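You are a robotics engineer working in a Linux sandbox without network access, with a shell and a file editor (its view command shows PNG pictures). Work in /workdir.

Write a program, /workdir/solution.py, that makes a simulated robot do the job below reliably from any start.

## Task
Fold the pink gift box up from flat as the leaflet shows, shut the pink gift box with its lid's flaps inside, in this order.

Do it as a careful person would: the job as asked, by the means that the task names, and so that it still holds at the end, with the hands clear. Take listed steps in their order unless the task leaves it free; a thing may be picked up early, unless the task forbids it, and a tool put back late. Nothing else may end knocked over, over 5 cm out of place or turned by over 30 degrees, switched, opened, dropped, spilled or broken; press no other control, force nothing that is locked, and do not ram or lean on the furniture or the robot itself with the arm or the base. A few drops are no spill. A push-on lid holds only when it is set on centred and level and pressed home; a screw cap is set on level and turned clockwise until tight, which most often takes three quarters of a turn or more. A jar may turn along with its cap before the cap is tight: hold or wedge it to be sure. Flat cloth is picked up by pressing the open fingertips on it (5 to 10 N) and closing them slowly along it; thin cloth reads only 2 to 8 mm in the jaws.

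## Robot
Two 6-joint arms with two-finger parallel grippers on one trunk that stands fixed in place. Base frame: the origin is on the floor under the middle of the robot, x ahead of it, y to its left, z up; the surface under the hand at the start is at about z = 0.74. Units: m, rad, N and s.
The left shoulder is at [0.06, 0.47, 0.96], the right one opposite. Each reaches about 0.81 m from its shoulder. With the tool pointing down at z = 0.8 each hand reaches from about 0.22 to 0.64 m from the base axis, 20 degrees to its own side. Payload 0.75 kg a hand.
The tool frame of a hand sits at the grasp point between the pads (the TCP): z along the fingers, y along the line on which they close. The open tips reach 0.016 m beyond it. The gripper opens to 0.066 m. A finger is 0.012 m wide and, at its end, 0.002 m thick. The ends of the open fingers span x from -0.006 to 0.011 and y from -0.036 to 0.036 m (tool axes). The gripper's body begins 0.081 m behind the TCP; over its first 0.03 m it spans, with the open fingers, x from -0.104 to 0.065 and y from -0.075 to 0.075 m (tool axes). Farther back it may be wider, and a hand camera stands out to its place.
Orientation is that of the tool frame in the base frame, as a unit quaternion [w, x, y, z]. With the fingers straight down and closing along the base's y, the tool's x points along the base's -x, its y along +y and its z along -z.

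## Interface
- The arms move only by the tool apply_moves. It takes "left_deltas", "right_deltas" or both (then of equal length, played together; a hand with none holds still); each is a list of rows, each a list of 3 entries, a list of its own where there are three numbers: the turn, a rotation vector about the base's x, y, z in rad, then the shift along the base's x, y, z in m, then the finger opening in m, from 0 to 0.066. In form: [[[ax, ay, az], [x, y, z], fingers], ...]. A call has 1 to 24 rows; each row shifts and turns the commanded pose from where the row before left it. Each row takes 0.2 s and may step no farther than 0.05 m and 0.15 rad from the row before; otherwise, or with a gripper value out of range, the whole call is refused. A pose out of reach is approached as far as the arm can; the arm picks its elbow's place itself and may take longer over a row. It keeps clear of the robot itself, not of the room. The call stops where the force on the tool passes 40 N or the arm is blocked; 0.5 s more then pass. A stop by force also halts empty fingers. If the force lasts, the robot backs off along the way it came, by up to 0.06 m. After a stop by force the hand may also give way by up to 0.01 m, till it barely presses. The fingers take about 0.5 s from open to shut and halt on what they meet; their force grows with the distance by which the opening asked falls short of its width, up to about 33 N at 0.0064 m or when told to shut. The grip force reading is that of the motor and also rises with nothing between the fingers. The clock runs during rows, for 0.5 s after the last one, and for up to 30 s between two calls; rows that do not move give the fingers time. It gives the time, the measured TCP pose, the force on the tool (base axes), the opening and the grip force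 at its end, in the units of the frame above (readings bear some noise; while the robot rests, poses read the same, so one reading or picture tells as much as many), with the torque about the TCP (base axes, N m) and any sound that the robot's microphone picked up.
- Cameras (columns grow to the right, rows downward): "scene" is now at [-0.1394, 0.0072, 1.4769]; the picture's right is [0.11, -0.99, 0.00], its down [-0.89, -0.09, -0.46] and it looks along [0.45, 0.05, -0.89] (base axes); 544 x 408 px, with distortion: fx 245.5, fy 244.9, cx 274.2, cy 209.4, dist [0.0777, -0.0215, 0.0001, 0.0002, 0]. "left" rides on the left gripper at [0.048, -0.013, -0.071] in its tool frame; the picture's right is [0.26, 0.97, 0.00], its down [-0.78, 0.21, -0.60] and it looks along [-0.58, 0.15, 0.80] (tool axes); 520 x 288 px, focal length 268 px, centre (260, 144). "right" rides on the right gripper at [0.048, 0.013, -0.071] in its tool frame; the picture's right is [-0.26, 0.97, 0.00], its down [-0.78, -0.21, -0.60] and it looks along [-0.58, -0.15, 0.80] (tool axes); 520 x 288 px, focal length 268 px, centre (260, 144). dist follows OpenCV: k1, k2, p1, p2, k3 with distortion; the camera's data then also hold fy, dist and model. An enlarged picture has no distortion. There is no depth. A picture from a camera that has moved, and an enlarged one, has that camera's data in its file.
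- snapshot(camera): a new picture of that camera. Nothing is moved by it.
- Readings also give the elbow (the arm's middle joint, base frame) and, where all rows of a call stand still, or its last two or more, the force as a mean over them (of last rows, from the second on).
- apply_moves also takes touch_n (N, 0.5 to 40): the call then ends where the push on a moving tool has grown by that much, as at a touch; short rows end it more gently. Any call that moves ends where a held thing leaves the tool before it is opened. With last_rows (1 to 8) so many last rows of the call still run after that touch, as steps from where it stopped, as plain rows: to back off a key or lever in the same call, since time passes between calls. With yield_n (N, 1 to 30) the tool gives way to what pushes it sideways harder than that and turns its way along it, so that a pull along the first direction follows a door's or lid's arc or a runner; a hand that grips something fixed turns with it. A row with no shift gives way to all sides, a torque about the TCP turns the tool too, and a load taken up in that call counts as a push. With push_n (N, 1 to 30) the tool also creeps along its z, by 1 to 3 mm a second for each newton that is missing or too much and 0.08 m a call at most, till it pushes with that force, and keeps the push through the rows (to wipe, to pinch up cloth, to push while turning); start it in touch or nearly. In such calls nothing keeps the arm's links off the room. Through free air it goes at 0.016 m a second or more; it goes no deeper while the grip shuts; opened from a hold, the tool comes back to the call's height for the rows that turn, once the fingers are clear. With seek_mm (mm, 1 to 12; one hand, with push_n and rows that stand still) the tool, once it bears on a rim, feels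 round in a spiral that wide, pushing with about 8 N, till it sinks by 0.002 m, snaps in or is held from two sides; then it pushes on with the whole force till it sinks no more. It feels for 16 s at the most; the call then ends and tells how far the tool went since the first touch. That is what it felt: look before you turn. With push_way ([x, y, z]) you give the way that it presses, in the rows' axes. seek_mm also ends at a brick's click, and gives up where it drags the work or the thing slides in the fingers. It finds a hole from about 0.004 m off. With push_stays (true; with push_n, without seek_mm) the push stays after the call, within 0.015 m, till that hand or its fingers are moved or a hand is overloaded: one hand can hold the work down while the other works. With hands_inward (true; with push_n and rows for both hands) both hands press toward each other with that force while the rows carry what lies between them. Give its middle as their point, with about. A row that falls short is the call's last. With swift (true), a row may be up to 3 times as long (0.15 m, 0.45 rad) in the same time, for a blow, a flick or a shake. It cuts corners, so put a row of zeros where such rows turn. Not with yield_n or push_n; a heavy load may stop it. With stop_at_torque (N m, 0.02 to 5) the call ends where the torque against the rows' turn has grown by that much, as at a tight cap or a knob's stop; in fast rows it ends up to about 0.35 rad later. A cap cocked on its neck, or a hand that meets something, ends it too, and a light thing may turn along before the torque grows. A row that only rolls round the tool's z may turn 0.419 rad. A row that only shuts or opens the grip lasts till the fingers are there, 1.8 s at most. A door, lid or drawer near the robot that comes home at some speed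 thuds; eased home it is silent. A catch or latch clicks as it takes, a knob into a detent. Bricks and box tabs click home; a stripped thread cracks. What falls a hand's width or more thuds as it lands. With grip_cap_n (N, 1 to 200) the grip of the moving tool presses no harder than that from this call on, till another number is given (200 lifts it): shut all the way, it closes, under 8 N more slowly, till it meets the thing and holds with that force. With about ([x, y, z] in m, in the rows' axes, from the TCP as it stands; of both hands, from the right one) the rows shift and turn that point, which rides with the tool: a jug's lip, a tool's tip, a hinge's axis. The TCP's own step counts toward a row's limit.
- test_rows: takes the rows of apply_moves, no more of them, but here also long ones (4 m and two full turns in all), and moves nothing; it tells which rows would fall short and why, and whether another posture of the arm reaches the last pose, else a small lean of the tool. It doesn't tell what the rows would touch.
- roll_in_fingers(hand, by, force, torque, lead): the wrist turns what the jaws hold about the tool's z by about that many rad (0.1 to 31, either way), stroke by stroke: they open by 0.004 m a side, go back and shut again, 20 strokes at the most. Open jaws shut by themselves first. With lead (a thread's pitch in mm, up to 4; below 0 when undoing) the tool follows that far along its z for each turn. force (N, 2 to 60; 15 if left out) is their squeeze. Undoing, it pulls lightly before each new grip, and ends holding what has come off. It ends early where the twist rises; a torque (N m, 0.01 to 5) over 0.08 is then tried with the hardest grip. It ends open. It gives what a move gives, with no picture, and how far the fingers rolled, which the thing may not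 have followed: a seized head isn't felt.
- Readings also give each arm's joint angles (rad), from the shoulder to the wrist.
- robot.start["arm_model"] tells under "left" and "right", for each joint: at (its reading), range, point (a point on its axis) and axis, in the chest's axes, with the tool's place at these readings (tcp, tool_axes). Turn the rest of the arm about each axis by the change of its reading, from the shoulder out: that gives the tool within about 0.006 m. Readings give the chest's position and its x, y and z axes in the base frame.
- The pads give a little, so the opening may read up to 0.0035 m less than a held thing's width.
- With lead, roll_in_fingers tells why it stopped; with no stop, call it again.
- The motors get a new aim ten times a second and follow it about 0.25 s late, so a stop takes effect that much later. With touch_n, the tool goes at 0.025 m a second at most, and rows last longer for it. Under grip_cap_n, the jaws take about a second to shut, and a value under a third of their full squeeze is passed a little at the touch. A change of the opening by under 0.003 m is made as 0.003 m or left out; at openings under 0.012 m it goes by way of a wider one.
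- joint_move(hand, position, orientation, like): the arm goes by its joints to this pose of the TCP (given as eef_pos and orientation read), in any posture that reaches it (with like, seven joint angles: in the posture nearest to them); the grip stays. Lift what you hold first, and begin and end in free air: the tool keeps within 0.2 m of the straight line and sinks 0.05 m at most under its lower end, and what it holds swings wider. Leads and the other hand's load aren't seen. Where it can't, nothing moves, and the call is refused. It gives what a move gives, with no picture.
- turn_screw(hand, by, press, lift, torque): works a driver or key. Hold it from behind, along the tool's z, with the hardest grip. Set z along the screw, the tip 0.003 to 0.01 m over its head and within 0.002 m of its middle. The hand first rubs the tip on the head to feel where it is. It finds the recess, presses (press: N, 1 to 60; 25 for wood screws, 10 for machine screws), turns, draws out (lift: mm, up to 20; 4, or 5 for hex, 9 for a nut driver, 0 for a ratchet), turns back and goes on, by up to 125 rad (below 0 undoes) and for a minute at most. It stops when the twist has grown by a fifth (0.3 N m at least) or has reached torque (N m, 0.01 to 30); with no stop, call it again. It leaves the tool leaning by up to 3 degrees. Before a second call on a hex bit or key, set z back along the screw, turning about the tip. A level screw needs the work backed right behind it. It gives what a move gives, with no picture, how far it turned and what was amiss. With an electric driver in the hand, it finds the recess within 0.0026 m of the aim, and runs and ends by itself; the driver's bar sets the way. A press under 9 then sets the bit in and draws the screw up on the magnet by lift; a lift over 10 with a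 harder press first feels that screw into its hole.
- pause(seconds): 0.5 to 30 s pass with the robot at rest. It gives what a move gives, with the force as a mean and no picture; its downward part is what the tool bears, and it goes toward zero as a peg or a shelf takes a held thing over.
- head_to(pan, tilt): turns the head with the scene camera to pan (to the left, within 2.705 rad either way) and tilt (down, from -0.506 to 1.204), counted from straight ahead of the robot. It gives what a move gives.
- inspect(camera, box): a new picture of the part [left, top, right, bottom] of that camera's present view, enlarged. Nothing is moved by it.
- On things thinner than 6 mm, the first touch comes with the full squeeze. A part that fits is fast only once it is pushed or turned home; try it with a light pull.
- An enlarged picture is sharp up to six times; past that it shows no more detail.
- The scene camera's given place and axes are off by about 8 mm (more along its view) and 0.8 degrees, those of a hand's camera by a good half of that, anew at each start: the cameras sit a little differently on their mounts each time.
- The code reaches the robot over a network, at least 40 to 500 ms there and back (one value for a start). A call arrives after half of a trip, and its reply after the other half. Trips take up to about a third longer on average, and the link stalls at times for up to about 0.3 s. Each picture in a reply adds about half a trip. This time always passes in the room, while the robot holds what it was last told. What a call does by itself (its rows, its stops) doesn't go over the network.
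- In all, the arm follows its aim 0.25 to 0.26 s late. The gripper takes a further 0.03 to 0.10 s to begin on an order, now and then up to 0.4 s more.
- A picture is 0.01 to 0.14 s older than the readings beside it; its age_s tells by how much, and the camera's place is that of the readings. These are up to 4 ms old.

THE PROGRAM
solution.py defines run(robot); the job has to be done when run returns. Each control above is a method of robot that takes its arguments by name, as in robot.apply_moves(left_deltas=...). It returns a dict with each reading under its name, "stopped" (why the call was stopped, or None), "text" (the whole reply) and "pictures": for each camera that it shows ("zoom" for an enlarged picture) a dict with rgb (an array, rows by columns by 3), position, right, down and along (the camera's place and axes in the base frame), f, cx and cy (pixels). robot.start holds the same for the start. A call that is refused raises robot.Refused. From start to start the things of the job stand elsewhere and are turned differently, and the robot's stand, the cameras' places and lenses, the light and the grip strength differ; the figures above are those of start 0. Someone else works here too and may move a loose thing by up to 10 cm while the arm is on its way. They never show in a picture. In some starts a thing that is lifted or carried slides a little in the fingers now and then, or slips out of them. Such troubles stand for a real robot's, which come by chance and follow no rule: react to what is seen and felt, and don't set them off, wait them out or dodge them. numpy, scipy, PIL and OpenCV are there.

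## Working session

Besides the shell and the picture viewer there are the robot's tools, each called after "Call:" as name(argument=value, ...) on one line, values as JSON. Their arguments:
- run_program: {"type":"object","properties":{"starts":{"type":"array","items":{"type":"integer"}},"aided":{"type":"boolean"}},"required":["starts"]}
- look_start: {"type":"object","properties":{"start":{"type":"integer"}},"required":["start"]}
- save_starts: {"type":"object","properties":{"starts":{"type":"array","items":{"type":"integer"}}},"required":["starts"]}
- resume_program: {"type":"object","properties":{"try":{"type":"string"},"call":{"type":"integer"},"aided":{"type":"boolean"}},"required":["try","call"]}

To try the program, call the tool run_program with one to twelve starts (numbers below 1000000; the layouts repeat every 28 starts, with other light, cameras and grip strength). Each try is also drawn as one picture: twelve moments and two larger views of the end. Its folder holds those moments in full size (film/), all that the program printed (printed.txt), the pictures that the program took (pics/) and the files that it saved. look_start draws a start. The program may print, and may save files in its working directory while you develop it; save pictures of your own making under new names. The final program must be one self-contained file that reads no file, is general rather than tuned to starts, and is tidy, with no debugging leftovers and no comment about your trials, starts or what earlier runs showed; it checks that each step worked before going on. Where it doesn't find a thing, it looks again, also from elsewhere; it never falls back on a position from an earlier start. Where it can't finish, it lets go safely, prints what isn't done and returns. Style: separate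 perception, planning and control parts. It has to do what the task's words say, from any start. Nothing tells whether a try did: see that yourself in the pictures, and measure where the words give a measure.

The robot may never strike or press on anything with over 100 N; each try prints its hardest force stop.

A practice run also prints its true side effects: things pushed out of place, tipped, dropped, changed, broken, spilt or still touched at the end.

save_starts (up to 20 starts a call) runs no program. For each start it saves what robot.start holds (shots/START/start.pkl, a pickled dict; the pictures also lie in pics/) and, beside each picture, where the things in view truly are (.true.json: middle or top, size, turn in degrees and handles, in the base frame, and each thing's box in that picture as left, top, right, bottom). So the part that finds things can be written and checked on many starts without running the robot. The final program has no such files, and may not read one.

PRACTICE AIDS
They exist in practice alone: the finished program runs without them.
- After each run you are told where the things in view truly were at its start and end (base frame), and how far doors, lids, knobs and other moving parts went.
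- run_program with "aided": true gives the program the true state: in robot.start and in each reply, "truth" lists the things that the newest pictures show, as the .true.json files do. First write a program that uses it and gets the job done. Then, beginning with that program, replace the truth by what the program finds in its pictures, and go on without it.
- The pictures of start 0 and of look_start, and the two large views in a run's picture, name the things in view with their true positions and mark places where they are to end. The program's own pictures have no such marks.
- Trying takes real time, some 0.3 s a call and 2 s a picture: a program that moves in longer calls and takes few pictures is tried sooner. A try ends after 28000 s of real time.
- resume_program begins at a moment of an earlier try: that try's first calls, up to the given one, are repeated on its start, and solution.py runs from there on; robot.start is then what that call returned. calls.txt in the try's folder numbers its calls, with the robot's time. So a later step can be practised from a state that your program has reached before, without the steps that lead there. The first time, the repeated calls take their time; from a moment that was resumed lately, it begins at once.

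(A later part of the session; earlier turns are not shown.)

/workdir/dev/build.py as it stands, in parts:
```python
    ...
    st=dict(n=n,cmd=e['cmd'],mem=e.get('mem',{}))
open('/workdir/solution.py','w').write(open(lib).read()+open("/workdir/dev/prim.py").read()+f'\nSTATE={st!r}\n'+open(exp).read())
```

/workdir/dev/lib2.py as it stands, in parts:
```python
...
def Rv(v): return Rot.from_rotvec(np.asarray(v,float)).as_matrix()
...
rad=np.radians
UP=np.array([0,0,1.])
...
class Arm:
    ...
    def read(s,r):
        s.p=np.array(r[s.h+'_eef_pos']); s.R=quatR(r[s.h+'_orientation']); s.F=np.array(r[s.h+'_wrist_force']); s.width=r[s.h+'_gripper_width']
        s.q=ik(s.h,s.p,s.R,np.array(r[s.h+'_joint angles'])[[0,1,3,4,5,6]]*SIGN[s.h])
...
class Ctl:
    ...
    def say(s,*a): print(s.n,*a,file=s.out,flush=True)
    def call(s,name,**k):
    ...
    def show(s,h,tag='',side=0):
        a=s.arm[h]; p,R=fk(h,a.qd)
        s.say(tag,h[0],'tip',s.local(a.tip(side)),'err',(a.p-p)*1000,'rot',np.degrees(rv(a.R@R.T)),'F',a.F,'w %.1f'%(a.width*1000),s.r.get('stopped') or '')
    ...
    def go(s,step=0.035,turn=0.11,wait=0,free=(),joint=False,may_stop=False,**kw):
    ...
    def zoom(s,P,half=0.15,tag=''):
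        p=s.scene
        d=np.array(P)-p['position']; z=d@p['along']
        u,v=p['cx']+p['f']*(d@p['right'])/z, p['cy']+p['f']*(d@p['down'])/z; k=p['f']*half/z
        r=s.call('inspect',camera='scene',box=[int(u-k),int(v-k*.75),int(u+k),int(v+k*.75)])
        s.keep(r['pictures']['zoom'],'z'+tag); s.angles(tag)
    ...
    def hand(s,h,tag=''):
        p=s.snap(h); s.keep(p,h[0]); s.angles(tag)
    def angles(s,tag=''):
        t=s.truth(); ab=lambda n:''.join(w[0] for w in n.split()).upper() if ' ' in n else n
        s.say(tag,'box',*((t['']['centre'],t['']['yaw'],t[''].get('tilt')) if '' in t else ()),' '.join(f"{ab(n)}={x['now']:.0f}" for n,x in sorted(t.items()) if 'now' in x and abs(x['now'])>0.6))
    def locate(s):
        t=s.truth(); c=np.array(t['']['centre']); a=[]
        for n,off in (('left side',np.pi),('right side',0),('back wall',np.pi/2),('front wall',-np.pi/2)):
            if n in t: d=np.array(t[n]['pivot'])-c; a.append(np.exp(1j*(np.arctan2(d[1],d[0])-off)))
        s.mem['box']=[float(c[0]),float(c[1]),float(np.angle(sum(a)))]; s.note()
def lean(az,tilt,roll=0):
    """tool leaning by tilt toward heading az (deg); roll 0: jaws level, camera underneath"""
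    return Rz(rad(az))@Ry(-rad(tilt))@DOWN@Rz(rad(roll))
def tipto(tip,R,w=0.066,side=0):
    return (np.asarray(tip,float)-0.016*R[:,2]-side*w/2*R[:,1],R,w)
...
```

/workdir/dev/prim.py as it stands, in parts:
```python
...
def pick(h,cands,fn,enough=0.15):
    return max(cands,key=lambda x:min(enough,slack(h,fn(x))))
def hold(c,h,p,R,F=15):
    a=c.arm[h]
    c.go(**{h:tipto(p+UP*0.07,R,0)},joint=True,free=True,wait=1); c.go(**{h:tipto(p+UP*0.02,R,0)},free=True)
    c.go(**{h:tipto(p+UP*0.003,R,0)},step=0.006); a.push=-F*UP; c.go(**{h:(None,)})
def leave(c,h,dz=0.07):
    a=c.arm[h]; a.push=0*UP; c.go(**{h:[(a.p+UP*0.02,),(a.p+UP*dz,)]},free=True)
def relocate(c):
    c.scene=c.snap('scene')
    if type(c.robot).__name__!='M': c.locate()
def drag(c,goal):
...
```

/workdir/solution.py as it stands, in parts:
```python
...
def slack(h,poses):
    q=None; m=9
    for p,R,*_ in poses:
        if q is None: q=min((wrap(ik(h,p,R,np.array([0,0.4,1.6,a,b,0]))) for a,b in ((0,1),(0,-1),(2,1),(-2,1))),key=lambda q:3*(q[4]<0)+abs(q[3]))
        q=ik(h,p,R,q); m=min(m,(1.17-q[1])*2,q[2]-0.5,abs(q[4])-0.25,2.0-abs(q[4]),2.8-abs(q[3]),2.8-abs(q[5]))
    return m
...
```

```bash
cd /workdir; cat dev/mock.py; cat dev/e10.py; cat dev/e11.py; cat dev/e9.py; cat dev/sheet.py; cat shots/0/pics/000_scene.true.json | head -c 3000
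```

```text
"""kinematic dry run of solution.py: python3 dev/mock.py [RUN CALL]"""
import sys,pickle,glob,os,numpy as np
from scipy.spatial.transform import Rotation as Rot
sys.path.insert(0,'/workdir'); import importlib; S=importlib.import_module('solution')
run,n=(int(sys.argv[1]),int(sys.argv[2])) if len(sys.argv)>2 else (9,1)
log=pickle.load(open(glob.glob(f'/workdir/runs/{run:03d}_*')[0]+'/log.pkl','rb'))
log=[e for e in log if e['n']<=n] or log[:1]
r0=[e['r'] for e in log if 'left_eef_pos' in e['r']][-1]
tr={}
for e in log:
    for x in e['r'].get('truth') or []: tr[x['name']]=x
class M:
    class Refused(Exception): pass
    def __init__(s):
        s.start=dict(r0); s.start['truth']=list(tr.values()); s.a={h:S.Arm(h,r0) for h in S.HANDS}; s.t=0; s.n=n if len(sys.argv)>2 else 0; s.low=set(); s.worst={h:[0,9] for h in S.HANDS}
        s.pic=pickle.load(open('/workdir/shots/0/start.pkl','rb'))['pictures']; s.pic['zoom']=s.pic['scene']
    def rep(s):
        s.n+=1
        r=dict(r0); r.update(text='',stopped=None,truth=list(tr.values()),pictures=s.pic)
        for h,a in s.a.items():
            q=Rot.from_matrix(a.R).as_quat(); j=np.zeros(7); j[[0,1,3,4,5,6]]=a.q*S.SIGN[h]
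            r.update({h+'_eef_pos':a.p.copy(),h+'_orientation':[q[3],*q[:3]],h+'_joint angles':j,h+'_gripper_width':a.width})
        return r
    def apply_moves(s,**k):
        for h,a in s.a.items():
            for t,d,w in k.get(h+'_deltas',[]):
                assert np.linalg.norm(t)<=0.15 and np.linalg.norm(d)<=0.05 and 0<=w<=0.066,(t,d,w)
                a.p=a.p+d; a.R=S.Rv(t)@a.R; a.q=S.ik(h,a.p,a.R,a.q); a.width=w if w>0 or 'grip_cap_n' not in k else a.width
                if abs(a.q[4])<0.22: s.low.add((h[0],s.n+1))
                s.worst[h]=[max(s.worst[h][0],np.linalg.norm(a.p-0.1998*a.R[:,2]-S.SH[h])),min(s.worst[h][1],abs(a.q[4]))]
        s.t+=0.5+0.2*max(len(k.get(h+'_deltas',[])) for h in s.a)
        return s.rep()
    def __getattr__(s,name): return lambda **k:s.rep()
os.makedirs('/tmp/mock',exist_ok=True); os.chdir('/tmp/mock'); m=M(); S.run(m)
L=open('out.txt').read().strip().split('\n')
print([l for l in L if 'Error' in l] or 'ok',f'{len(L)} lines t={m.t:.0f}',{h:np.round(v,3).tolist() for h,v in m.worst.items()},'near singular:',sorted(m.low))
def main(c):
    P,V=c.P,c.V; c.locate(); h='right'; a=c.arm[h]
    H=P(-91.5,-45,1.5); out=V(-1,0,0); axis=np.cross(out,UP); toward=V(0,1,0)
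    R1=lean(90+np.degrees(c.mem['box'][2]),10)
    ln=[12]
    def pose(al,r,w,dz=0):
        R=Rv(axis*rad(al-90))@lean(90+np.degrees(c.mem['box'][2]),ln[0]); d=out*np.cos(rad(al))+UP*np.sin(rad(al))
        return H+d*r/1000+UP*dz-0.016*R[:,2],R,w
    a.push=0*UP; c.go(right=(a.p+0.05*UP,)); off=lambda p,d:(p[0]+d,p[1],p[2])
    c.go(right=off(pose(65,60,0.066),out*0.014),joint=True,free=True,wait=2); c.show(h)
    c.go(right=off(pose(65,22,0.066),out*0.014),free=True,step=0.02); c.show(h); c.hand(h)
    c.go(right=[pose(65,22,0.066)],step=0.005); c.hand(h)
    c.go(right=pose(65,22,0.0),wait=3); c.show(h); c.hand(h)
    cur=65
    for top in (90,110,125,140):
        c.go(right=[pose(al,22,0,0.002) for al in np.linspace(cur,top,6)[1:]],wait=1); c.show(h); c.hand(h,str(top)); assert a.width>0.0002 or c.truth()['left side']['now']>60
        cur=top-20
        c.go(right=pose(top,22,0.066,0.002),wait=2); ln[0]=min(35,ln[0]+10); c.go(right=pose(cur,22,0.066)); c.hand(h,'open')
        if top==110: c.call('pause',seconds=25); c.hand(h,'later')
        if top<140: c.go(right=pose(cur,22,0),wait=3)
    c.go(right=pose(cur,90,0.066)); c.hand(h,'off'); c.call('pause',seconds=25); c.hand(h,'later'); c.zoom(P(0,0,0),0.25)
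def main(c):
    P,V=c.P,c.V; c.hand('right'); c.locate(); h='right'; a=c.arm[h]
    def pose(al,r,w,ln,off=0,dz=0):
        H=P(-91.5,-45,1.5); out=V(-1,0,0); axis=np.cross(out,UP)
        R=Rv(axis*rad(al-90))@lean(90+np.degrees(c.mem['box'][2]),ln); d=out*np.cos(rad(al))+UP*np.sin(rad(al))
        return H+d*r/1000+UP*dz+out*off-0.016*R[:,2],R,w
    c.call('pause',seconds=30); c.hand(h,'held')
    c.go(right=(a.p+V(-0.015,0,0.0),a.R,0.066),wait=2); c.go(right=(a.p+V(-0.01,0,0.04),)); c.hand(h,'off'); c.call('pause',seconds=30); c.hand(h,'later')
    for top in (125,146):
        c.locate()
        c.go(right=pose(95,70,0.066,42,0.012),joint=True,free=True,wait=2)
        c.go(right=pose(95,24,0.066,42,0.012),free=True); c.go(right=pose(95,24,0,42),wait=3); c.show(h); c.hand(h)
        c.go(right=[pose(al,24,0,42,dz=0.002) for al in np.linspace(95,top,6)[1:]],wait=1,may_stop=True); c.show(h); c.hand(h,str(top))
        c.go(right=(a.p+V(-0.015,0,0.005),a.R,0.066),wait=2); c.go(right=(a.p+V(-0.01,0,0.05),)); c.hand(h,'off')
UP=np.array([0,0,1.])
def pinch(c,h,H,out,L,ln,F=18,over=False):
    """ln(b): lean along the crease, deg"""
    a=c.arm[h]; axis=np.cross(out,UP); toward=axis*np.sign(-axis[1]*SH[h][1])
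    R1=lean(np.degrees(np.arctan2(toward[1],toward[0])),0); sd=np.sign(R1[:,1]@out)
    def Rof(b): return Rv(axis*rad(b))@Rv(np.cross(toward,UP)*rad(ln(b)))@R1
    w0=min(0.066,(L+26)/1000); d=w0*1000-L-4
    def pose(b,w,dz,d=d,table=not over):
        R=Rof(b); I=H-out*d/1000+UP*(max(0.003,w*np.sin(rad(-b))*table)+dz)
        return I-0.016*R[:,2]+sd*w/2*R[:,1]-0.006*np.sign(-R[2,0])*(abs(R[2,0])>0.1)*R[:,0],R,w
    c.go(**{h:pose(-8,w0,0.04)},joint=True,free=True,wait=1)
    c.go(**{h:pose(-8,w0,0.012)},free=True)
    c.go(**{h:pose(-8,w0,-0.005)},step=0.005); c.show(h,'touch',sd)
    dz=a.p[2]-pose(-8,w0,0)[0][2]; c.say('dz %.1f'%(dz*1000))
    a.push=-F*UP; c.go(**{h:pose(-8,w0,dz)}); c.hand(h)
    w1=(L+10)/1000
    if over: c.go(**{h:pose(-8,w1,dz,10)},wait=3)
    else: c.go(**{h:[pose(b,w,dz,d-(w0-w)*500) for b,w in zip(np.linspace(-5,2,5),np.linspace(w0-0.003,w1,5))]})
    c.show(h,'shut',sd); c.hand(h)
    d1=10 if over else d-(w0-w1)*500
    for bs,w in (((4,8,12),w1),((18,24,30),w1-0.003),((35,40,45),w1-0.003)):
        c.go(**{h:[pose(b,w,dz,d1,False) for b in bs]}); c.show(h,'roll',sd); c.hand(h)
    c.go(**{h:pose(45,0.066,dz,d1,False)},wait=2); c.hand(h,'open')
    a.push=0*UP; c.go(**{h:pose(45,0.066,0.04,d1,False)}); c.hand(h,'up')
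    c.go(**{h:pose(0,0.066,0.07,d1,False)}); c.hand(h,'up')
def main(c):
    P,V=c.P,c.V; c.locate()
    c.go(left=tipto(P(-30,220,120),DOWN),right=tipto(P(-50,-100,120),DOWN),joint=True,free=True)
    pinch(c,'right',P(-91.5,-45,0),V(-1,0,0),43.3,lambda b:np.clip(b,0,30)*0.8,over=True)
    c.go(right=tipto(P(-50,-150,120),DOWN),free=True); c.scene=c.snap('scene'); c.locate()
    pinch(c,'left',P(87,200,0),V(1,0,0),35,lambda b:0)
import sys,glob
from PIL import Image,ImageDraw
d=sorted(glob.glob('/workdir/runs/*'))[-1] if sys.argv[1]=='-' else glob.glob(f'/workdir/runs/{int(sys.argv[1]):03d}_*')[0]
fs=sorted(glob.glob(d+'/v[0-9]*.png'))
cols=int(sys.argv[2]) if len(sys.argv)>2 else 3
if len(sys.argv)>3:
    sel=sys.argv[3:]
    if '-' in sel[0]:
        a,b=map(int,sel[0].split('-')); fs=[f for f in fs if a<=int(f.split('/')[-1][1:].split('_')[0])<=b]
    else: fs=[f for f in fs if int(f.split('/')[-1][1:].split('_')[0]) in map(int,sel)]
w=min(1500//cols,760); h=int(w*max(Image.open(f).height/Image.open(f).width for f in fs))
W=Image.new('RGB',(w*cols,h*((len(fs)+cols-1)//cols)))
for k,f in enumerate(fs):
    im=Image.open(f).convert('RGB'); im=im.resize((w,int(im.height*w/im.width)),Image.LANCZOS).point(lambda v:int(255*(v/255)**0.7))
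    ImageDraw.Draw(im).text((3,3),f.split('/')[-1][:-4],fill=(255,255,0))
    W.paste(im,((k%cols)*w,(k//cols)*h))
W.save('/tmp/m.png'); print(d,len(fs))
{"time_s": 0.0, "things": [{"name": "pink gift box", "centre": [0.471, 0.002, 0.741], "size": [0.183, 0.153, 0.003], "yaw": -1.0, "tilt": 0, "foot_top_z": [0.74, 0.743], "box": [273, 137, 318, 180]}, {"name": "pink gift box left front ear", "centre": [0.356, -0.096, 0.741], "handles": [[0.364, -0.117, 0.741]], "moves": "turns", "axis": [-1.0, 0.02, 0.0], "pivot": [0.356, -0.069, 0.741], "now": -0.0, "shut_open": [90.0, 0.0], "box": [314, 180, 330, 191]}, {"name": "pink gift box inner wall", "centre": [0.468, -0.146, 0.741], "handles": [[0.468, -0.159, 0.741]], "moves": "turns", "axis": [-1.0, 0.02, 0.0], "pivot": [0.468, -0.125, 0.741], "now": 0.0, "shut_open": [90.0, 0.0], "box": [329, 142, 343, 181]}, {"name": "pink gift box wall top", "centre": [0.468, -0.122, 0.741], "moves": "turns", "axis": [-1.0, 0.02, 0.0], "pivot": [0.468, -0.118, 0.741], "now": -0.0, "shut_open": [90.0, 0.0], "box": [327, 142, 330, 180]}, {"name": "pink gift box left back ear", "centre": [0.36, 0.102, 0.741], "handles": [[0.37, 0.12, 0.741]], "moves": "turns", "axis": [1.0, -0.02, 0.0], "pivot": [0.359, 0.077, 0.741], "now": 0.0, "shut_open": [90.0, 0.0], "box": [259, 175, 273, 185]}, {"name": "pink gift box front wall", "centre": [0.469, -0.097, 0.741], "moves": "turns", "axis": [-1.0, 0.02, 0.0], "pivot": [0.469, -0.075, 0.741], "now": -0.0, "shut_open": [90.0, 0.0], "box": [315, 141, 329, 181]}, {"name": "pink gift box left lid wing", "centre": [0.372, 0.198, 0.741], "handles": [[0.362, 0.208, 0.741]], "moves": "turns", "axis": [0.02, 1.0, 0.0], "pivot": [0.388, 0.195, 0.741], "now": 0.0, "shut_open": [90.0, 0.0], "box": [225, 170, 260, 180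]}, {"name": "pink gift box left side", "centre": [0.358, 0.004, 0.741], "moves": "turns", "axis": [0.02, 1.0, 0.0], "pivot": [0.38, 0.004, 0.741], "now": 0.0, "shut_open": [90.0, 0.0], "box": [272, 176, 314, 190]}, {"name": "pink gift box back wall", "centre": [0.473, 0.1, 0.741], "moves": "turns", "axis": [1.0, -0.02, 0.0], "pivot": [0.473, 0.078, 0.741], "now": -0.0, "shut_open": [90.0, 0.0], "box": [261, 137, 279, 176]}, {"name": "pink gift box lid", "centre": [0.475, 0.193, 0.741], "moves": "turns", "axis": [1.0, -0.02, 0.0], "pivot": [0.474, 0.121, 0.741], "now": 0.0, "shut_open": [90.0, 0.0], "box": [223, 134, 268, 173]}, {"name": "pink gift box right front ear", "centre": [0.582, -0.101, 0.741], "handles": [[0.577, -0.122, 0.741]], "moves": "turns", "axis": [-1.0, 0.02, 0.0], "pivot": [0.583, -0.074, 0.741], "now": -0.0, "shut_open": [90.0, 0.0], "box": [317, 133, 331, 141]}, {"name": "pink gift box lid flap", "centre": [0.477, 0.281, 0.741], "handles": [[0.478, 0.291, 0.741]], "moves": "turns", "axis": [1.0, -0.02, 0.0], "pivot": [0.477, 0.264, 0.741], "now": 0.0, "shut_open": [90.0, 0.0], "box": [215, 135, 232, 168]}, {"name": "pink gift box right side", "centre": [0.584, -0.001, 0.741], "moves": "turns", "axis": [-0.02, -1.0, 0.0], "pivot": [0.563, 0.0, 0.741], "now": 0.0, "shut_open": [90.0, 0.0], "box": [280, 129, 317,
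```

View /workdir/start0/pics/000_scene.png

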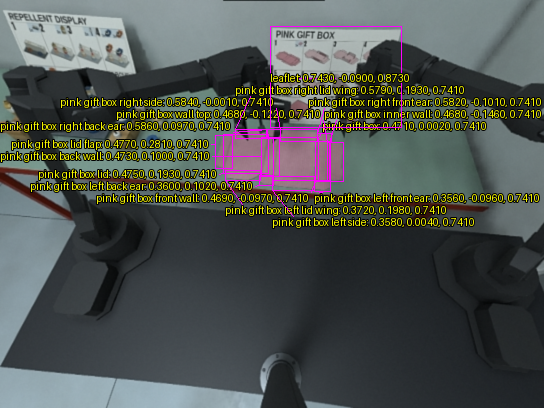

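```bash
cd /workdir; python3 - <<'E'
s=open('dev/prim.py').read()
s=s[:s.index('def pinch')]
s+='''
OTHER={'left':'right','right':'left'}
def azim(v): return np.degrees(np.arctan2(v[1],v[0]))
class Flap:
    """hinge point H, outward way, length L (mm); the tool leans by lam along the crease toward `toward`"""
    def __init__(s,H,out,L,toward,lam):
        s.H,s.out,s.L,s.lam=H,out,L,lam; s.axis=np.cross(out,UP); s.R0=lean(azim(toward),lam); s.sd=np.sign(s.R0[:,1]@out)
    def R(s,b): return Rv(s.axis*rad(b))@s.R0
    def at(s,u,z): return s.H+(s.out*u+UP*z)/1000
    def push(s,a,b,deep=12,bite=0,w=0.066,dz=0):
        """outer finger's inner face on the flap at angle a, tool tilted by b"""
        A,B=rad(a),rad(min(b,a-90) if a-90>b else b)
        if a-90<b: u,z=s.L*np.cos(A)+deep*np.sin(B)+(1.5-bite)*np.cos(B),s.L*np.sin(A)-deep*np.cos(B)+(1.5-bite)*np.sin(B)
        else: u,z=(s.L-deep)*np.cos(A)+(1.5-bite)*np.sin(A),(s.L-deep)*np.sin(A)-(1.5-bite)*np.cos(A)
        return tipto(s.at(u,z+dz),s.R(b),w,s.sd)
    def grip(s,a,r,w=0.0,shift=0):
        return tipto(s.at(r*np.cos(rad(a)),r*np.sin(rad(a)))+shift,s.R(a-90),w)
def up(p,dz): return (p[0]+UP*dz,)+tuple(p[1:])
def come(c,h,pose,dz=0.06):
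    c.go(**{h:up(pose,dz)},joint=True,free=True,wait=1); c.go(**{h:up(pose,0.012)},free=True); c.go(**{h:pose},step=0.012)
def pair(c,Ym,X,L,dY=50,gam=52,T=3):
    P,V=c.P,c.V; g,p='right','left'
    hold(c,p,P(0,Ym+dY,3),lean(azim(V(0,-1,0)),33),13)
    near=Flap(P(-X,Ym-dY,1.5),V(-1,0,0),L,V(0,1,0),25)
    come(c,g,near.push(0,-18,12,-10))
    c.go(right=near.push(0,-18,12,5),step=0.006); c.show(g,'bite'); c.hand(g,'bite')
    c.go(right=[near.push(a,-18,12,5) for a in (10,20,30,40)],step=0.01); c.hand(g,'40')
    c.go(right=[near.push(a,b,d,bt) for a,b,d,bt in ((55,-15,14,4),(70,-10,18,2),(80,-5,22,1),(90,0,L-18,0))],step=0.01); c.hand(g,'90')
    c.go(right=[near.push(90,0,L-18,0,w) for w in (0.05,0.035,0.02,0.008)]+[near.grip(90,18)],wait=2); c.show(g,'grip')
    leave(c,p); hold(c,p,P(X+L*0.55,Ym+dY-10,3),lean(azim(V(0,-1,0)),30),12)
    arc=lambda y:near.grip(90,18,shift=V(2*X*(1-np.cos(rad(y))),0,2*X*np.sin(rad(y)))/1000)
    c.go(right=[arc(y) for y in np.linspace(0,gam,7)[1:]],step=0.02,may_stop=True); c.show(g,'T'); c.zoom(P(0,Ym,50),0.3,'T'); c.call('pause',seconds=T)
    a=c.arm[p]; a.push=0*UP; c.go(left=[(a.p+UP*0.02+V(0.005,0,0),),(a.p+UP*0.08+V(0.01,0.03,0),)],free=True)
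    c.go(right=[arc(y) for y in np.linspace(gam,0,7)[1:]],step=0.02); c.hand(p,'down')
    c.go(right=[near.grip(a,18,shift=UP*0.002) for a in (105,120,133)],wait=T*5); c.hand(g,'over')
    c.go(right=[near.push(a,b,L-20) for a,b in ((133,40),(110,20),(90,0),(75,-5))]); c.go(right=up(near.push(70,-5,L-20),0.06),free=True); relocate(c); c.angles('near done')
    hold(c,g,P(0,Ym-dY,3),lean(azim(V(0,1,0)),33),13)
    far=Flap(P(X,Ym+dY,1.5),V(1,0,0),L,V(0,-1,0),30); a0=24; z0=lambda a:L*np.sin(rad(a))+1.5
    come(c,p,far.push(a0,0,z0(a0)-9,-10))
    c.go(left=far.push(a0,0,z0(a0)-9,5),step=0.006); c.show(p,'bite'); c.hand(p,'bite')
    c.go(left=[far.push(a,0,min(12,z0(a0)-9+(a-a0)/8),5) for a in (34,45,55,65)],step=0.01); c.hand(p,'65')
    c.go(left=[far.push(a,b,12,bt) for a,b,bt in ((80,0,3),(95,0,2),(110,5,1),(122,10,0),(135,15,0))],step=0.01,wait=T*5); c.show(p); c.hand(p,'over')
    c.go(left=[far.push(a,b,12) for a,b in ((110,5),(90,0),(70,0))]); c.go(left=up(far.push(65,0),0.06),free=True); c.hand(p,'far done')
def ears(c,h,top=150):
    P,V=c.P,c.V; sy=-1 if h=='right' else 1
    for sx in (-1,1):
        R=lean(azim(V(0,-sy,0)),25)
        def ear(al,r=36,o=6): return tipto(P(sx*(95-r*np.sin(rad(al))+o*np.cos(rad(al))),sy*(73.2+r*np.cos(rad(al))+o*np.sin(rad(al))),22),R,0)
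        come(c,h,ear(-28),0.05)
        c.go(**{h:[ear(al) for al in np.linspace(0,top,9)]},step=0.015,wait=8,may_stop=True); c.hand(h,'ear')
        c.go(**{h:[ear(al) for al in np.linspace(top,55,4)[1:]]+[up(ear(50),0.05)]},free=True)
    c.hand(h,'ears')
'''
open('dev/prim.py','w').write(s)
E
cat > dev/e15.py <<'E'
def main(c):
    P,V=c.P,c.V; c.locate()
    pair(c,0,91.5,43.3); c.zoom(P(0,0,0),0.3); relocate(c)
    ears(c,'left'); leave(c,'right'); hold(c,'left',P(0,45,3),lean(azim(V(0,-1,0)),30),13); ears(c,'right'); leave(c,'left'); c.zoom(P(0,0,0),0.25)
E
dev/b e15 22 21
```

```text
['37 ValueError: left unreachable [540.2 -12.7 826.9] [-0.7  1.3  0.2 -0.4  1.3  0.9]'] 7 lines t=14 {'left': [0.518, 0.603], 'right': [0.406, 0.038]} near singular: [('r', 27), ('r', 28), ('r', 29), ('r', 30), ('r', 32), ('r', 34)]
```

```bash
cd /workdir; cat > dev/t7.py <<'E'
import sys; sys.path.insert(0,'/workdir')
from solution import *
np.set_printoptions(precision=2)
ys=(-0.15,-0.1,-0.05,0,0.05,0.1,0.15)
print('y',ys)
for ex in (0.29,0.33):
  print('edge',ex)
  for lam in (0,10,20,30,40):
    o=[]
    for y in ys:
        f=Flap(np.array([ex+0.012,y,0.7415]),np.array([-1.,0,0]),43.3,np.array([0,1.,0]),lam)
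        o.append(slack('right',[f.push(0,-18),f.push(40,-18),f.push(90,0),f.grip(133,18)]))
    q=[]
    for y in ys:
        f=Flap(np.array([ex+0.195,y,0.7415]),np.array([1.,0,0]),43.3,np.array([0,-1.,0]),lam+10)
        q.append(slack('left',[up(f.push(24,0,8,-10),0.04),f.push(24,0,8,-10),f.push(135,15)]))
    print(lam,'near R',np.array(o),lam+10,'far L',np.array(q))
E
python3 dev/t7.py
```

```text
y (-0.15, -0.1, -0.05, 0, 0.05, 0.1, 0.15)
edge 0.29
0 near R [ 0.26  0.29 -0.03 -0.56 -0.55 -0.55 -0.54] 10 far L [-0.41 -0.41 -0.4  -0.4   0.12  0.3   0.21]
10 near R [ 0.01  0.11  0.21 -0.14 -0.57 -0.56 -0.55] 20 far L [-0.43 -0.43 -0.43 -0.04  0.19  0.11  0.06]
20 near R [-0.94 -0.15 -0.06  0.05 -0.26 -0.59 -0.58] 30 far L [-0.49 -0.48 -0.41  0.11  0.06  0.05  0.07]
30 near R [-0.03 -0.13 -0.22 -0.22 -0.11 -0.46 -0.62] 40 far L [-0.54 -0.55 -0.05  0.08  0.12  0.17  0.14]
40 near R [-1.89 -1.99  0.06 -0.05 -0.15 -0.22 -0.69] 50 far L [-0.63 -0.49  0.01  0.23  0.11  0.   -0.08]
edge 0.33
0 near R [ 0.27  0.03 -0.57 -0.56 -0.55 -0.54 -0.53] 10 far L [-0.41 -0.41 -0.4  -0.4  -0.4   0.11  0.28]
10 near R [ 0.01  0.12 -0.05 -0.57 -0.56 -0.55 -0.55] 20 far L [-0.43 -0.44 -0.43 -0.43 -0.04  0.2   0.14]
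20 near R [-0.25 -0.15 -0.04 -0.14 -0.59 -0.58 -0.57] 30 far L [-0.48 -0.48 -0.48 -0.33  0.14  0.13  0.14]
30 near R [-0.04 -0.12 -0.17 -0.19 -0.24 -0.63 -0.62] 40 far L [-0.56 -0.54 -0.55 -0.07  0.17  0.21  0.27]
40 near R [-1.97 -2.07  0.04 -0.05 -0.12 -0.39 -0.68] 50 far L [-0.62 -0.63 -0.46 -0.02  0.19  0.16  0.08]
```

```bash
cd /workdir; python3 - <<'E'
s=open('dev/prim.py').read()
s=s.replace('''s.H,s.out,s.L,s.lam=H,out,L,lam; s.axis=np.cross(out,UP); s.R0=lean(azim(toward),lam); s.sd=np.sign(s.R0[:,1]@out)
    def R(s,b): return Rv(s.axis*rad(b))@s.R0''','''s.H,s.out,s.L,s.lam,s.az=H,out,L,lam,azim(toward); s.axis=np.cross(out,UP); s.sd=np.sign(lean(s.az,0)[:,1]@out)
    def R(s,b,a=90): return Rv(s.axis*rad(b))@lean(s.az,np.interp(a,(30,90),s.lam))
    def fit(s,c,h,fn):
        want=s.lam
        def f(x): s.lam=x; return fn()
        s.lam=x=pick(h,sorted([(u,v) for u in range(0,51,5) for v in range(0,51,5) if abs(u-v)<=25],key=lambda x:abs(x[0]-want[0])+abs(x[1]-want[1])),f,0.1); c.say(h,'lean',x,'%.2f'%slack(h,f(x)))''')
s=s.replace("s.R(b),w,s.sd)","s.R(b,a),w,s.sd)")
s=s.replace("L,V(0,1,0),25)\n","L,V(0,1,0),(15,20))\n    arc=lambda y:near.grip(90,18,shift=V(2*X*(1-np.cos(rad(y))),0,2*X*np.sin(rad(y)))/1000)\n    near.fit(c,g,lambda:[near.push(a,b) for a,b in ((0,-18),(40,-18),(55,-15),(70,-10),(90,0))]+[arc(gam),near.grip(133,18)])\n")
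s=s.replace("    arc=lambda y:near.grip(90,18,shift=V(2*X*(1-np.cos(rad(y))),0,2*X*np.sin(rad(y)))/1000)\n    c.go(right=[arc","    c.go(right=[arc")
s=s.replace("L,V(0,-1,0),30); a0=24; z0=lambda a:L*np.sin(rad(a))+1.5\n","L,V(0,-1,0),(25,25)); a0=24; z0=lambda a:L*np.sin(rad(a))+1.5\n    far.fit(c,p,lambda:[up(far.push(a0,0,8,-10),0.04),far.push(a0,0,8,-10),far.push(90,0),far.push(135,15)])\n")
s=s.replace('''def hold(c,h,p,R,F=15):
    a=c.arm[h]
''','''def hold(c,h,p,R,F=15):
    a=c.arm[h]
    if isinstance(R,tuple):
        az,t=R; x=pick(h,sorted([(u,v) for u in range(-30,31,10) for v in range(15,46,5)],key=lambda x:abs(x[0])/2+abs(x[1]-t)),lambda x:[tipto(p+UP*z,lean(az+x[0],x[1]),0) for z in (0.07,0)],0.1); R=lean(az+x[0],x[1])
''')
import re
s=re.sub(r"lean\((azim\(V\(0,-?1,0\)\),\d+)\),1",r"(\1),1",s)
s=s.replace("hold(c,p,P(0,Ym+dY,3)","hold(c,p,P(15,Ym+dY,3)").replace("hold(c,g,P(0,Ym-dY,3)","hold(c,g,P(-15,Ym-dY,3)")
s=s.replace('''        R=lean(azim(V(0,-sy,0)),25)
        def ear(al,r=36,o=6): return tipto(P(sx*(95-r*np.sin(rad(al))+o*np.cos(rad(al))),sy*(73.2+r*np.cos(rad(al))+o*np.sin(rad(al))),22),R,0)
''','''        def ear(al,r=36,o=6): return tipto(P(sx*(95-r*np.sin(rad(al))+o*np.cos(rad(al))),sy*(73.2+r*np.cos(rad(al))+o*np.sin(rad(al))),22),R[0],0)
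        R=[0]
        def f(x): R[0]=lean(azim(V(0,-sy,0))+x[0],x[1]); return [up(ear(-28),0.05),ear(-28),ear(60),ear(top)]
        x=pick(h,sorted([(u,v) for u in (0,-15,15) for v in range(0,41,5)],key=lambda x:abs(x[0])+abs(x[1]-15)),f,0.1); c.say('ear',x,'%.2f'%slack(h,f(x)))
''')
open('dev/prim.py','w').write(s)
E
cat > dev/e15.py <<'E'
def main(c):
    P,V=c.P,c.V
    for k in range(2): drag(c,(0.415,0.005,0)); c.say(c.mem['box'])
    pair(c,0,91.5,43.3); c.zoom(P(0,0,0),0.3); relocate(c)
    ears(c,'left'); leave(c,'right'); hold(c,'left',P(0,45,3),(azim(V(0,-1,0)),30),13); ears(c,'right'); leave(c,'left'); c.zoom(P(0,0,0),0.25)
E
dev/b e15; grep -E "lean|ear \(" /tmp/mock/out.txt
```

```text
ok 36 lines t=111 {'left': [0.57, 0.327], 'right': [0.572, 0.336]} near singular: []
24 right lean (10, 20) 0.23
54 left lean (25, 25) 0.15
68 ear (0, 15) 0.28
74 ear (0, 15) 0.37
86 ear (0, 15) 0.29
92 ear (0, 15) 0.32
```

Call:
run_program(starts=[0], aided=true)

```text
start 0: the program ran to its end; ended at 70 s after 50 calls; force stops 1, the hardest at 46 N; side effects: none; picture: runs/024_start0/film.png
truly, at the start (base frame, m): pink gift box middle [0.471, 0.002, 0.741], turned -1.0 degrees; pink gift box left front ear middle [0.356, -0.096, 0.741], turned to -0.0 degrees (shut 90.0, open 0.0); pink gift box inner wall middle [0.468, -0.146, 0.741], turned to 0.0 degrees (shut 90.0, open 0.0); pink gift box wall top middle [0.468, -0.122, 0.741], turned to -0.0 degrees (shut 90.0, open 0.0); pink gift box left back ear middle [0.36, 0.102, 0.741], turned to 0.0 degrees (shut 90.0, open 0.0); pink gift box front wall middle [0.469, -0.097, 0.741], turned to -0.0 degrees (shut 90.0, open 0.0); pink gift box left lid wing middle [0.372, 0.198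, 0.741], turned to 0.0 degrees (shut 90.0, open 0.0); pink gift box left side middle [0.358, 0.004, 0.741], turned to 0.0 degrees (shut 90.0, open 0.0); pink gift box back wall middle [0.473, 0.1, 0.741], turned to -0.0 degrees (shut 90.0, open 0.0); pink gift box lid middle [0.475, 0.193, 0.741], turned to 0.0 degrees (shut 90.0, open 0.0); pink gift box right front ear middle [0.582, -0.101, 0.741], turned to -0.0 degrees (shut 90.0, open 0.0); pink gift box lid flap middle [0.477, 0.281, 0.741], turned to 0.0 degrees (shut 90.0, open 0.0); pink gift box right side middle [0.584, -0.001, 0.741], turned to 0.0 degrees (shut 90.0, open 0.0); pink gift box right back ear middle [0.586, 0.097, 0.741], turned to 0.0 degrees (shut 90.0, open 0.0); pink gift box right lid wing middle [0.579, 0.193, 0.741], turned to 0.0 degrees (shut 90.0, open 0.0); leaflet middle [0.743, -0.09, 0.873], turned -89.0 degrees
truly, at the end (base frame, m): pink gift box middle [0.44, 0.012, 0.742], turned 2.0 degrees; pink gift box left front ear middle [0.346, -0.092, 0.762], turned to -0.6 degrees (shut 90.0, open 0.0); pink gift box left side middle [0.343, 0.009, 0.762], turned to 75.5 degrees (shut 90.0, open 0.0); pink gift box front wall middle [0.443, -0.086, 0.742], turned to 0.5 degrees (shut 90.0, open 0.0); pink gift box right back ear middle [0.548, 0.113, 0.749], turned to 0.5 degrees (shut 90.0, open 0.0); pink gift box right side middle [0.552, 0.015, 0.749], turned to 21.3 degrees (shut 90.0, open 0.0); pink gift box wall top middle [0.444, -0.111, 0.742], turned to -0.0 degrees (shut 90.0, open 0.0); pink gift box inner wall middle [0.445, -0.136, 0.742], turned to -0.0 degrees (shut 90.0, open 0.0); pink gift box back wall middle [0.437, 0.11, 0.742], turned to 0.1 degrees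 (shut 90.0, open 0.0); pink gift box left back ear middle [0.34, 0.106, 0.762], turned to -0.0 degrees (shut 90.0, open 0.0); pink gift box right lid wing middle [0.537, 0.209, 0.743], turned to 5.9 degrees (shut 90.0, open 0.0); pink gift box right front ear middle [0.555, -0.085, 0.749], turned to 0.4 degrees (shut 90.0, open 0.0); pink gift box lid middle [0.434, 0.203, 0.742], turned to -0.1 degrees (shut 90.0, open 0.0); leaflet middle [0.743, -0.09, 0.873], turned -89.0 degrees; pink gift box left lid wing middle [0.331, 0.202, 0.742], turned to 0.2 degrees (shut 90.0, open 0.0); pink gift box lid flap middle [0.431, 0.291, 0.742], turned to 0.3 degrees (shut 90.0, open 0.0)
truly, parts that move: pink gift box left front ear turns from 90 (shut) to 0 (open) degrees: -0 at the start, -0.6 to -0 on the way, -0.6 at the end; pink gift box inner wall turns from 90 (shut) to 0 (open) degrees: 0 at the start, 0 to 0 on the way, -0 at the end; pink gift box wall top turns from 90 (shut) to 0 (open) degrees: -0 at the start, -0 to -0 on the way, -0 at the end; pink gift box left back ear turns from 90 (shut) to 0 (open) degrees: 0 at the start, 0 to 2.9 on the way, -0 at the end; pink gift box front wall turns from 90 (shut) to 0 (open) degrees: -0 at the start, -0 to 1.1 on the way, 0.5 at the end; pink gift box left lid wing turns from 90 (shut) to 0 (open) degrees: 0 at the start, 0 to 0.2 on the way, 0.2 at the end; pink gift box left side turns from 90 (shut) to 0 (open) degrees: 0 at the start, 0 to 133.9 on the way, 75.5 at the end; pink gift box back wall turns from 90 (shut) to 0 (open) degrees: -0 at the start, -0.1 to 4.7 on the way, 0.1 at the end
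```

```bash
cd /workdir; dev/o; python3 dev/sheet.py - 4
```

```text
7 drag [-1.2 -3.8 -0.] [-4.5 6.9 -0.]
8 drag [-1.4 -3.9 -0.] [-4.6 6.3 0.]
9 drag [-1.6 -4.2 0.] [-4.6 5.8 0.]
12 [0.43, 0.006, 0.0032465365101078296]
17 drag [2.1 -2. -0.] [-2.9 1.8 -0.]
20 [0.42, 0.007, 0.011957567926004286]
24 right lean (10, 20) 0.22
28 bite r tip [-102.4 -45.4 -0.] err [-6. 4.5 -1.4] rot [-0.1 0.2 0.5] F [-7.1 -10. 2.8] w 65.9 
29 bite box [0.421, 0.005, 0.741] 1.0 0 LS=1
31 40 box [0.422, 0.005, 0.742] 1.0 0 LS=30 RBE=1
33 90 box [0.425, 0.007, 0.741] 2.0 0 LS=33 RBE=1
34 grip r tip [-82. -42.9 30.1] err [9. 7.1 10.6] rot [0.5 -1.7 0.7] F [12.8 13.6 -1.7] w 7.4 
40 T r tip [-30.5 -45.1 158.8] err [-9.2 5.3 -4.7] rot [-2. 0.7 0.3] F [-11.9 -9.8 -0.7] w 2.0 
41 T box [0.453, 0.007, 0.805] 4.0 44 BW=5 LBE=3 LS=49 lid=12 RBE=1 RLW=17 RS=43
45 down box [0.423, 0.002, 0.742] 2.0 0 FW=1 LBE=1 LS=90 RBE=1 RLW=6 RS=22
47 over box [0.419, -0.005, 0.741] 0.0 0 LS=134 RBE=1 RLW=6 RS=22
48 !! stopped in row 3 (right hand): the force on the tool passed its limit at 46 N 
48 ValueError: stopped
50 box [0.44, 0.012, 0.742] 2.0 0 LS=76 RLW=6 RS=21
/workdir/runs/024_start0 7
```

View /tmp/m.png

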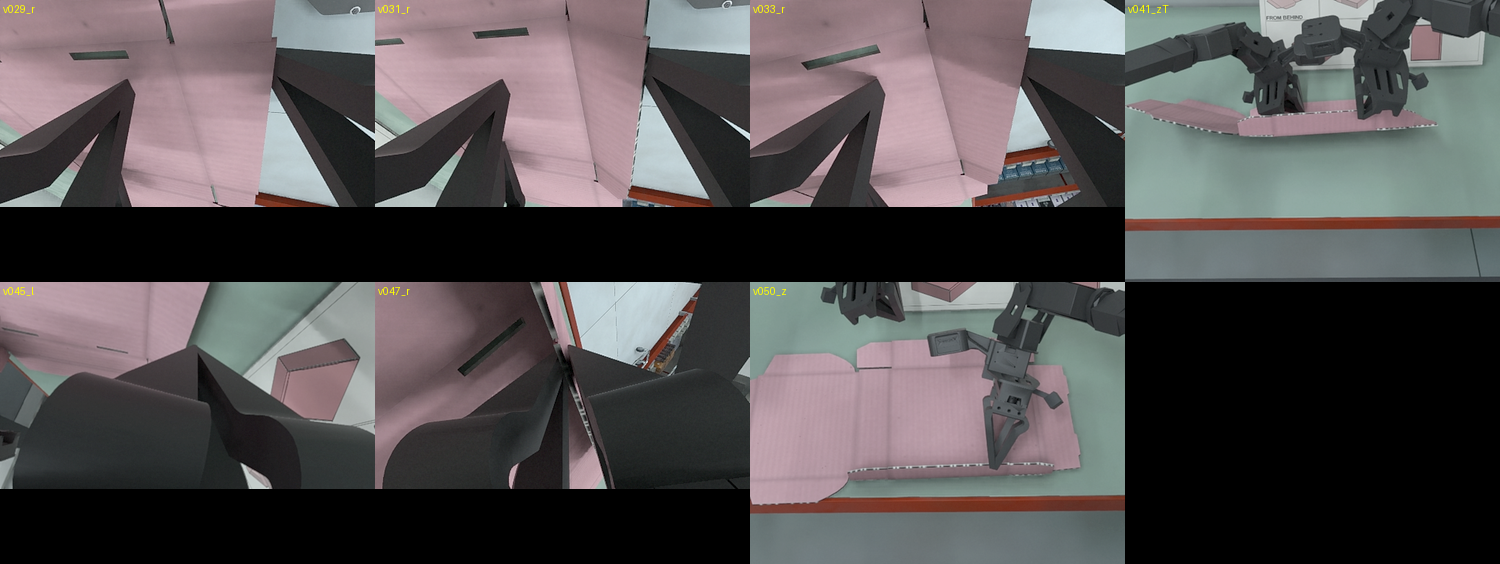

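```bash
cd /workdir; python3 - <<'E'
s=open('dev/prim.py').read()
s=s.replace("((55,-15,14,4),(70,-10,18,2),(80,-5,22,1),(90,0,L-18,0))","((50,-16,11,4),(60,-13,11,3),(70,-10,11,2),(80,-5,12,1),(90,0,14,0),(90,0,L-18,0))")
s=s.replace("near.push(0,-18,12,5),step","near.push(0,-18,13,3),step").replace("near.push(a,-18,12,5) for a in (10,20,30,40)","near.push(a,-18,13-a/20,3) for a in (10,20,30,40)").replace("near.push(0,-18,12,-10)","near.push(0,-18,13,-10)")
s=s.replace("c.go(right=[near.push(a,b,L-20) for a,b in ((133,40),(110,20),(90,0),(75,-5))]); c.go(right=up(near.push(70,-5,L-20),0.06),free=True)","c.go(right=[near.grip(a,18,shift=UP*0.002) for a in (110,85)]); c.go(right=near.grip(85,18,0.04),wait=1); c.go(right=up(near.grip(85,18,0.04),0.06),free=True)")
s=s.replace("gam=52","gam=56").replace("a0=24","a0=25")
open('dev/prim.py','w').write(s)
E
sed -i '/for k in range(2): drag/d' dev/e15.py; dev/b e15 24 20
```

```text
ok 30 lines t=94 {'left': [0.572, 0.394], 'right': [0.58, 0.469]} near singular: []
```

Call:
resume_program(try="runs/024_start0", call=20, aided=true)

```text
start 0: the program ran to its end; ended at 148 s after 83 calls; force stops 0; side effects: none; picture: runs/025_start0/film.png
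truly, at the start (base frame, m): pink gift box middle [0.471, 0.002, 0.741], turned -1.0 degrees; pink gift box left front ear middle [0.356, -0.096, 0.741], turned to -0.0 degrees (shut 90.0, open 0.0); pink gift box inner wall middle [0.468, -0.146, 0.741], turned to 0.0 degrees (shut 90.0, open 0.0); pink gift box wall top middle [0.468, -0.122, 0.741], turned to -0.0 degrees (shut 90.0, open 0.0); pink gift box left back ear middle [0.36, 0.102, 0.741], turned to 0.0 degrees (shut 90.0, open 0.0); pink gift box front wall middle [0.469, -0.097, 0.741], turned to -0.0 degrees (shut 90.0, open 0.0); pink gift box left lid wing middle [0.372, 0.198, 0.741], turned to 0.0 degrees (shut 90.0, open 0.0); pink gift box left side middle [0.358, 0.004, 0.741], turned to 0.0 degrees (shut 90.0, open 0.0); pink gift box back wall middle [0.473, 0.1, 0.741], turned to -0.0 degrees (shut 90.0, open 0.0); pink gift box lid middle [0.475, 0.193, 0.741], turned to 0.0 degrees (shut 90.0, open 0.0); pink gift box right front ear middle [0.582, -0.101, 0.741], turned to -0.0 degrees (shut 90.0, open 0.0); pink gift box lid flap middle [0.477, 0.281, 0.741], turned to 0.0 degrees (shut 90.0, open 0.0); pink gift box right side middle [0.584, -0.001, 0.741], turned to 0.0 degrees (shut 90.0, open 0.0); pink gift box right back ear middle [0.586, 0.097, 0.741], turned to 0.0 degrees (shut 90.0, open 0.0); pink gift box right lid wing middle [0.579, 0.193, 0.741], turned to 0.0 degrees (shut 90.0, open 0.0); leaflet middle [0.743, -0.09, 0.873], turned -89.0 degrees
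truly, at the end (base frame, m): pink gift box middle [0.453, -0.001, 0.741], turned 6.0 degrees; pink gift box front wall middle [0.463, -0.099, 0.742], turned to 0.0 degrees (shut 90.0, open 0.0); pink gift box wall top middle [0.466, -0.124, 0.742], turned to 0.6 degrees (shut 90.0, open 0.0); pink gift box right front ear middle [0.565, -0.091, 0.76], turned to 0.5 degrees (shut 90.0, open 0.0); pink gift box back wall middle [0.444, 0.097, 0.742], turned to 0.0 degrees (shut 90.0, open 0.0); pink gift box inner wall middle [0.468, -0.148, 0.742], turned to 1.3 degrees (shut 90.0, open 0.0); pink gift box left back ear middle [0.349, 0.086, 0.763], turned to 4.1 degrees (shut 90.0, open 0.0); pink gift box left side middle [0.357, -0.011, 0.762], turned to 75.5 degrees (shut 90.0, open 0.0); pink gift box right side middle [0.555, 0.009, 0.76], turned to 59.3 degrees (shut 90.0, open 0.0); pink gift box left front ear middle [0.368, -0.11, 0.763], turned to 2.7 degrees (shut 90.0, open 0.0); pink gift box right back ear middle [0.545, 0.106, 0.76], turned to 0.9 degrees (shut 90.0, open 0.0); pink gift box lid middle [0.434, 0.189, 0.742], turned to -0.0 degrees (shut 90.0, open 0.0); pink gift box left lid wing middle [0.331, 0.182, 0.742], turned to 0.5 degrees (shut 90.0, open 0.0); pink gift box right lid wing middle [0.536, 0.202, 0.745], turned to 12.4 degrees (shut 90.0, open 0.0); pink gift box lid flap middle [0.426, 0.277, 0.742], turned to 0.3 degrees (shut 90.0, open 0.0); leaflet middle [0.743, -0.09, 0.873], turned -89.0 degrees
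truly, parts that move: pink gift box left front ear turns from 90 (shut) to 0 (open) degrees: -0 at the start, -0.2 to 13.3 on the way, 2.7 at the end; pink gift box inner wall turns from 90 (shut) to 0 (open) degrees: 0 at the start, 0 to 1.7 on the way, 1.3 at the end; pink gift box wall top turns from 90 (shut) to 0 (open) degrees: -0 at the start, -0 to 0.6 on the way, 0.6 at the end; pink gift box left back ear turns from 90 (shut) to 0 (open) degrees: 0 at the start, 0 to 17.1 on the way, 4.1 at the end; pink gift box front wall turns from 90 (shut) to 0 (open) degrees: -0 at the start, -2.7 to 1.6 on the way, 0 at the end; pink gift box left lid wing turns from 90 (shut) to 0 (open) degrees: 0 at the start, 0 to 0.6 on the way, 0.5 at the end; pink gift box left side turns from 90 (shut) to 0 (open) degrees: 0 at the start, 0 to 133.5 on the way, 75.5 at the end; pink gift box back wall turns from 90 (shut) to 0 (open) degrees: -0 at the start, -5.2 to 5.4 on the way, 0 at the end
```

```bash
cd /workdir; dev/o; python3 dev/sheet.py - 4
```

```text
25 right lean (10, 20) 0.22
29 bite r tip [-101.6 -46.8 -2.2] err [-3.6 3.1 -2.] rot [0. 0.3 0.5] F [-6.2 -9.4 3.3] w 65.9 
30 bite box [0.421, 0.005, 0.741] 1.0 0 LBE=1 LS=1
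32 40 box [0.422, 0.005, 0.741] 1.0 0 LBE=1 LS=28
34 90 box [0.423, 0.005, 0.741] 1.0 0 LBE=1 LS=44
35 grip r tip [-85.3 -44.8 23.9] err [5.9 5.3 4.4] rot [-0. -0.9 0.4] F [11.6 15. -5.8] w 6.4 
41 T r tip [-22. -45.7 166.9] err [-10.9 4.7 -4.1] rot [-1.9 1.1 -0.2] F [-15.6 -12.6 1.6] w 2.0 
42 T box [0.455, 0.003, 0.814] 3.0 51 BW=5 LBE=5 LS=42 lid=10 RBE=1 RLW=26 RS=49
46 down box [0.422, -0.004, 0.742] 2.0 0 LBE=1 LS=90 RBE=1 RLW=12 RS=26
48 over box [0.421, -0.006, 0.741] 1.0 0 LS=134 RBE=1 RLW=12 RS=26
52 near done box [0.419, -0.001, 0.742] 2.0 0 FW=1 LS=76 RBE=1 RLW=12 RS=26
56 left lean (25, 25) 0.14
60 bite l tip [100.3 52.1 13.1] err [5.7 2.3 4.1] rot [-0.2 -1. 0.2] F [17.4 -11.1 -4.8] w 65.9 
61 bite box [0.419, 0.0, 0.741] 2.0 0 FW=1 LS=76 RBE=1 RLW=12 RS=30
63 65 box [0.416, 0.002, 0.741] 5.0 0 FW=1 LS=76 RBE=1 RLW=12 RS=54
64 l tip [50.8 60.2 23.8] err [11.6 10.7 7.5] rot [-0.8 -0.5 1.3] F [11. -4. -4.2] w 65.9 
65 over box [0.415, 0.002, 0.741] 5.0 0 FW=1 LS=76 RBE=1 RLW=12 RS=107
68 far done box [0.415, 0.002, 0.741] 5.0 0 FW=1 LS=76 RBE=1 RLW=12 RS=60
69 box [0.415, 0.002, 0.741] 5.0 0 FW=1 LS=76 RBE=1 RLW=12 RS=60
70 ear (0, 15) 0.26
75 ear box [0.439, -0.017, 0.743] 0.0 1 BW=-5 FW=2 LBE=17 LS=111 lid=4 RBE=1 RLW=12 RS=60
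76 ear (0, 15) 0.47
81 ear box [0.439, -0.017, 0.741] 0.0 0 FW=1 LBE=6 LS=76 RBE=1 RLW=12 RS=60
83 ears box [0.439, -0.017, 0.741] 0.0 0 FW=1 LBE=6 LS=76 RBE=1 RLW=12 RS=60
88 ear (0, 15) 0.32
93 ear box [0.457, -0.002, 0.742] 6.0 1 FW=-3 IW=2 LBE=4 LFE=13 LS=107 RBE=1 RLW=12 RS=59
94 ear (0, 15) 0.15
99 ear box [0.456, -0.002, 0.741] 6.0 0 IW=1 LBE=4 LFE=3 LS=76 RBE=1 RLW=12 RS=59
101 ears box [0.456, -0.002, 0.741] 6.0 0 IW=1 LBE=4 LFE=3 LS=76 RBE=1 RLW=12 RS=59
103 box [0.453, -0.001, 0.741] 6.0 0 IW=1 LBE=4 LFE=3 LS=76 RBE=1 RLW=12 RS=59
/workdir/runs/025_start0 18
```

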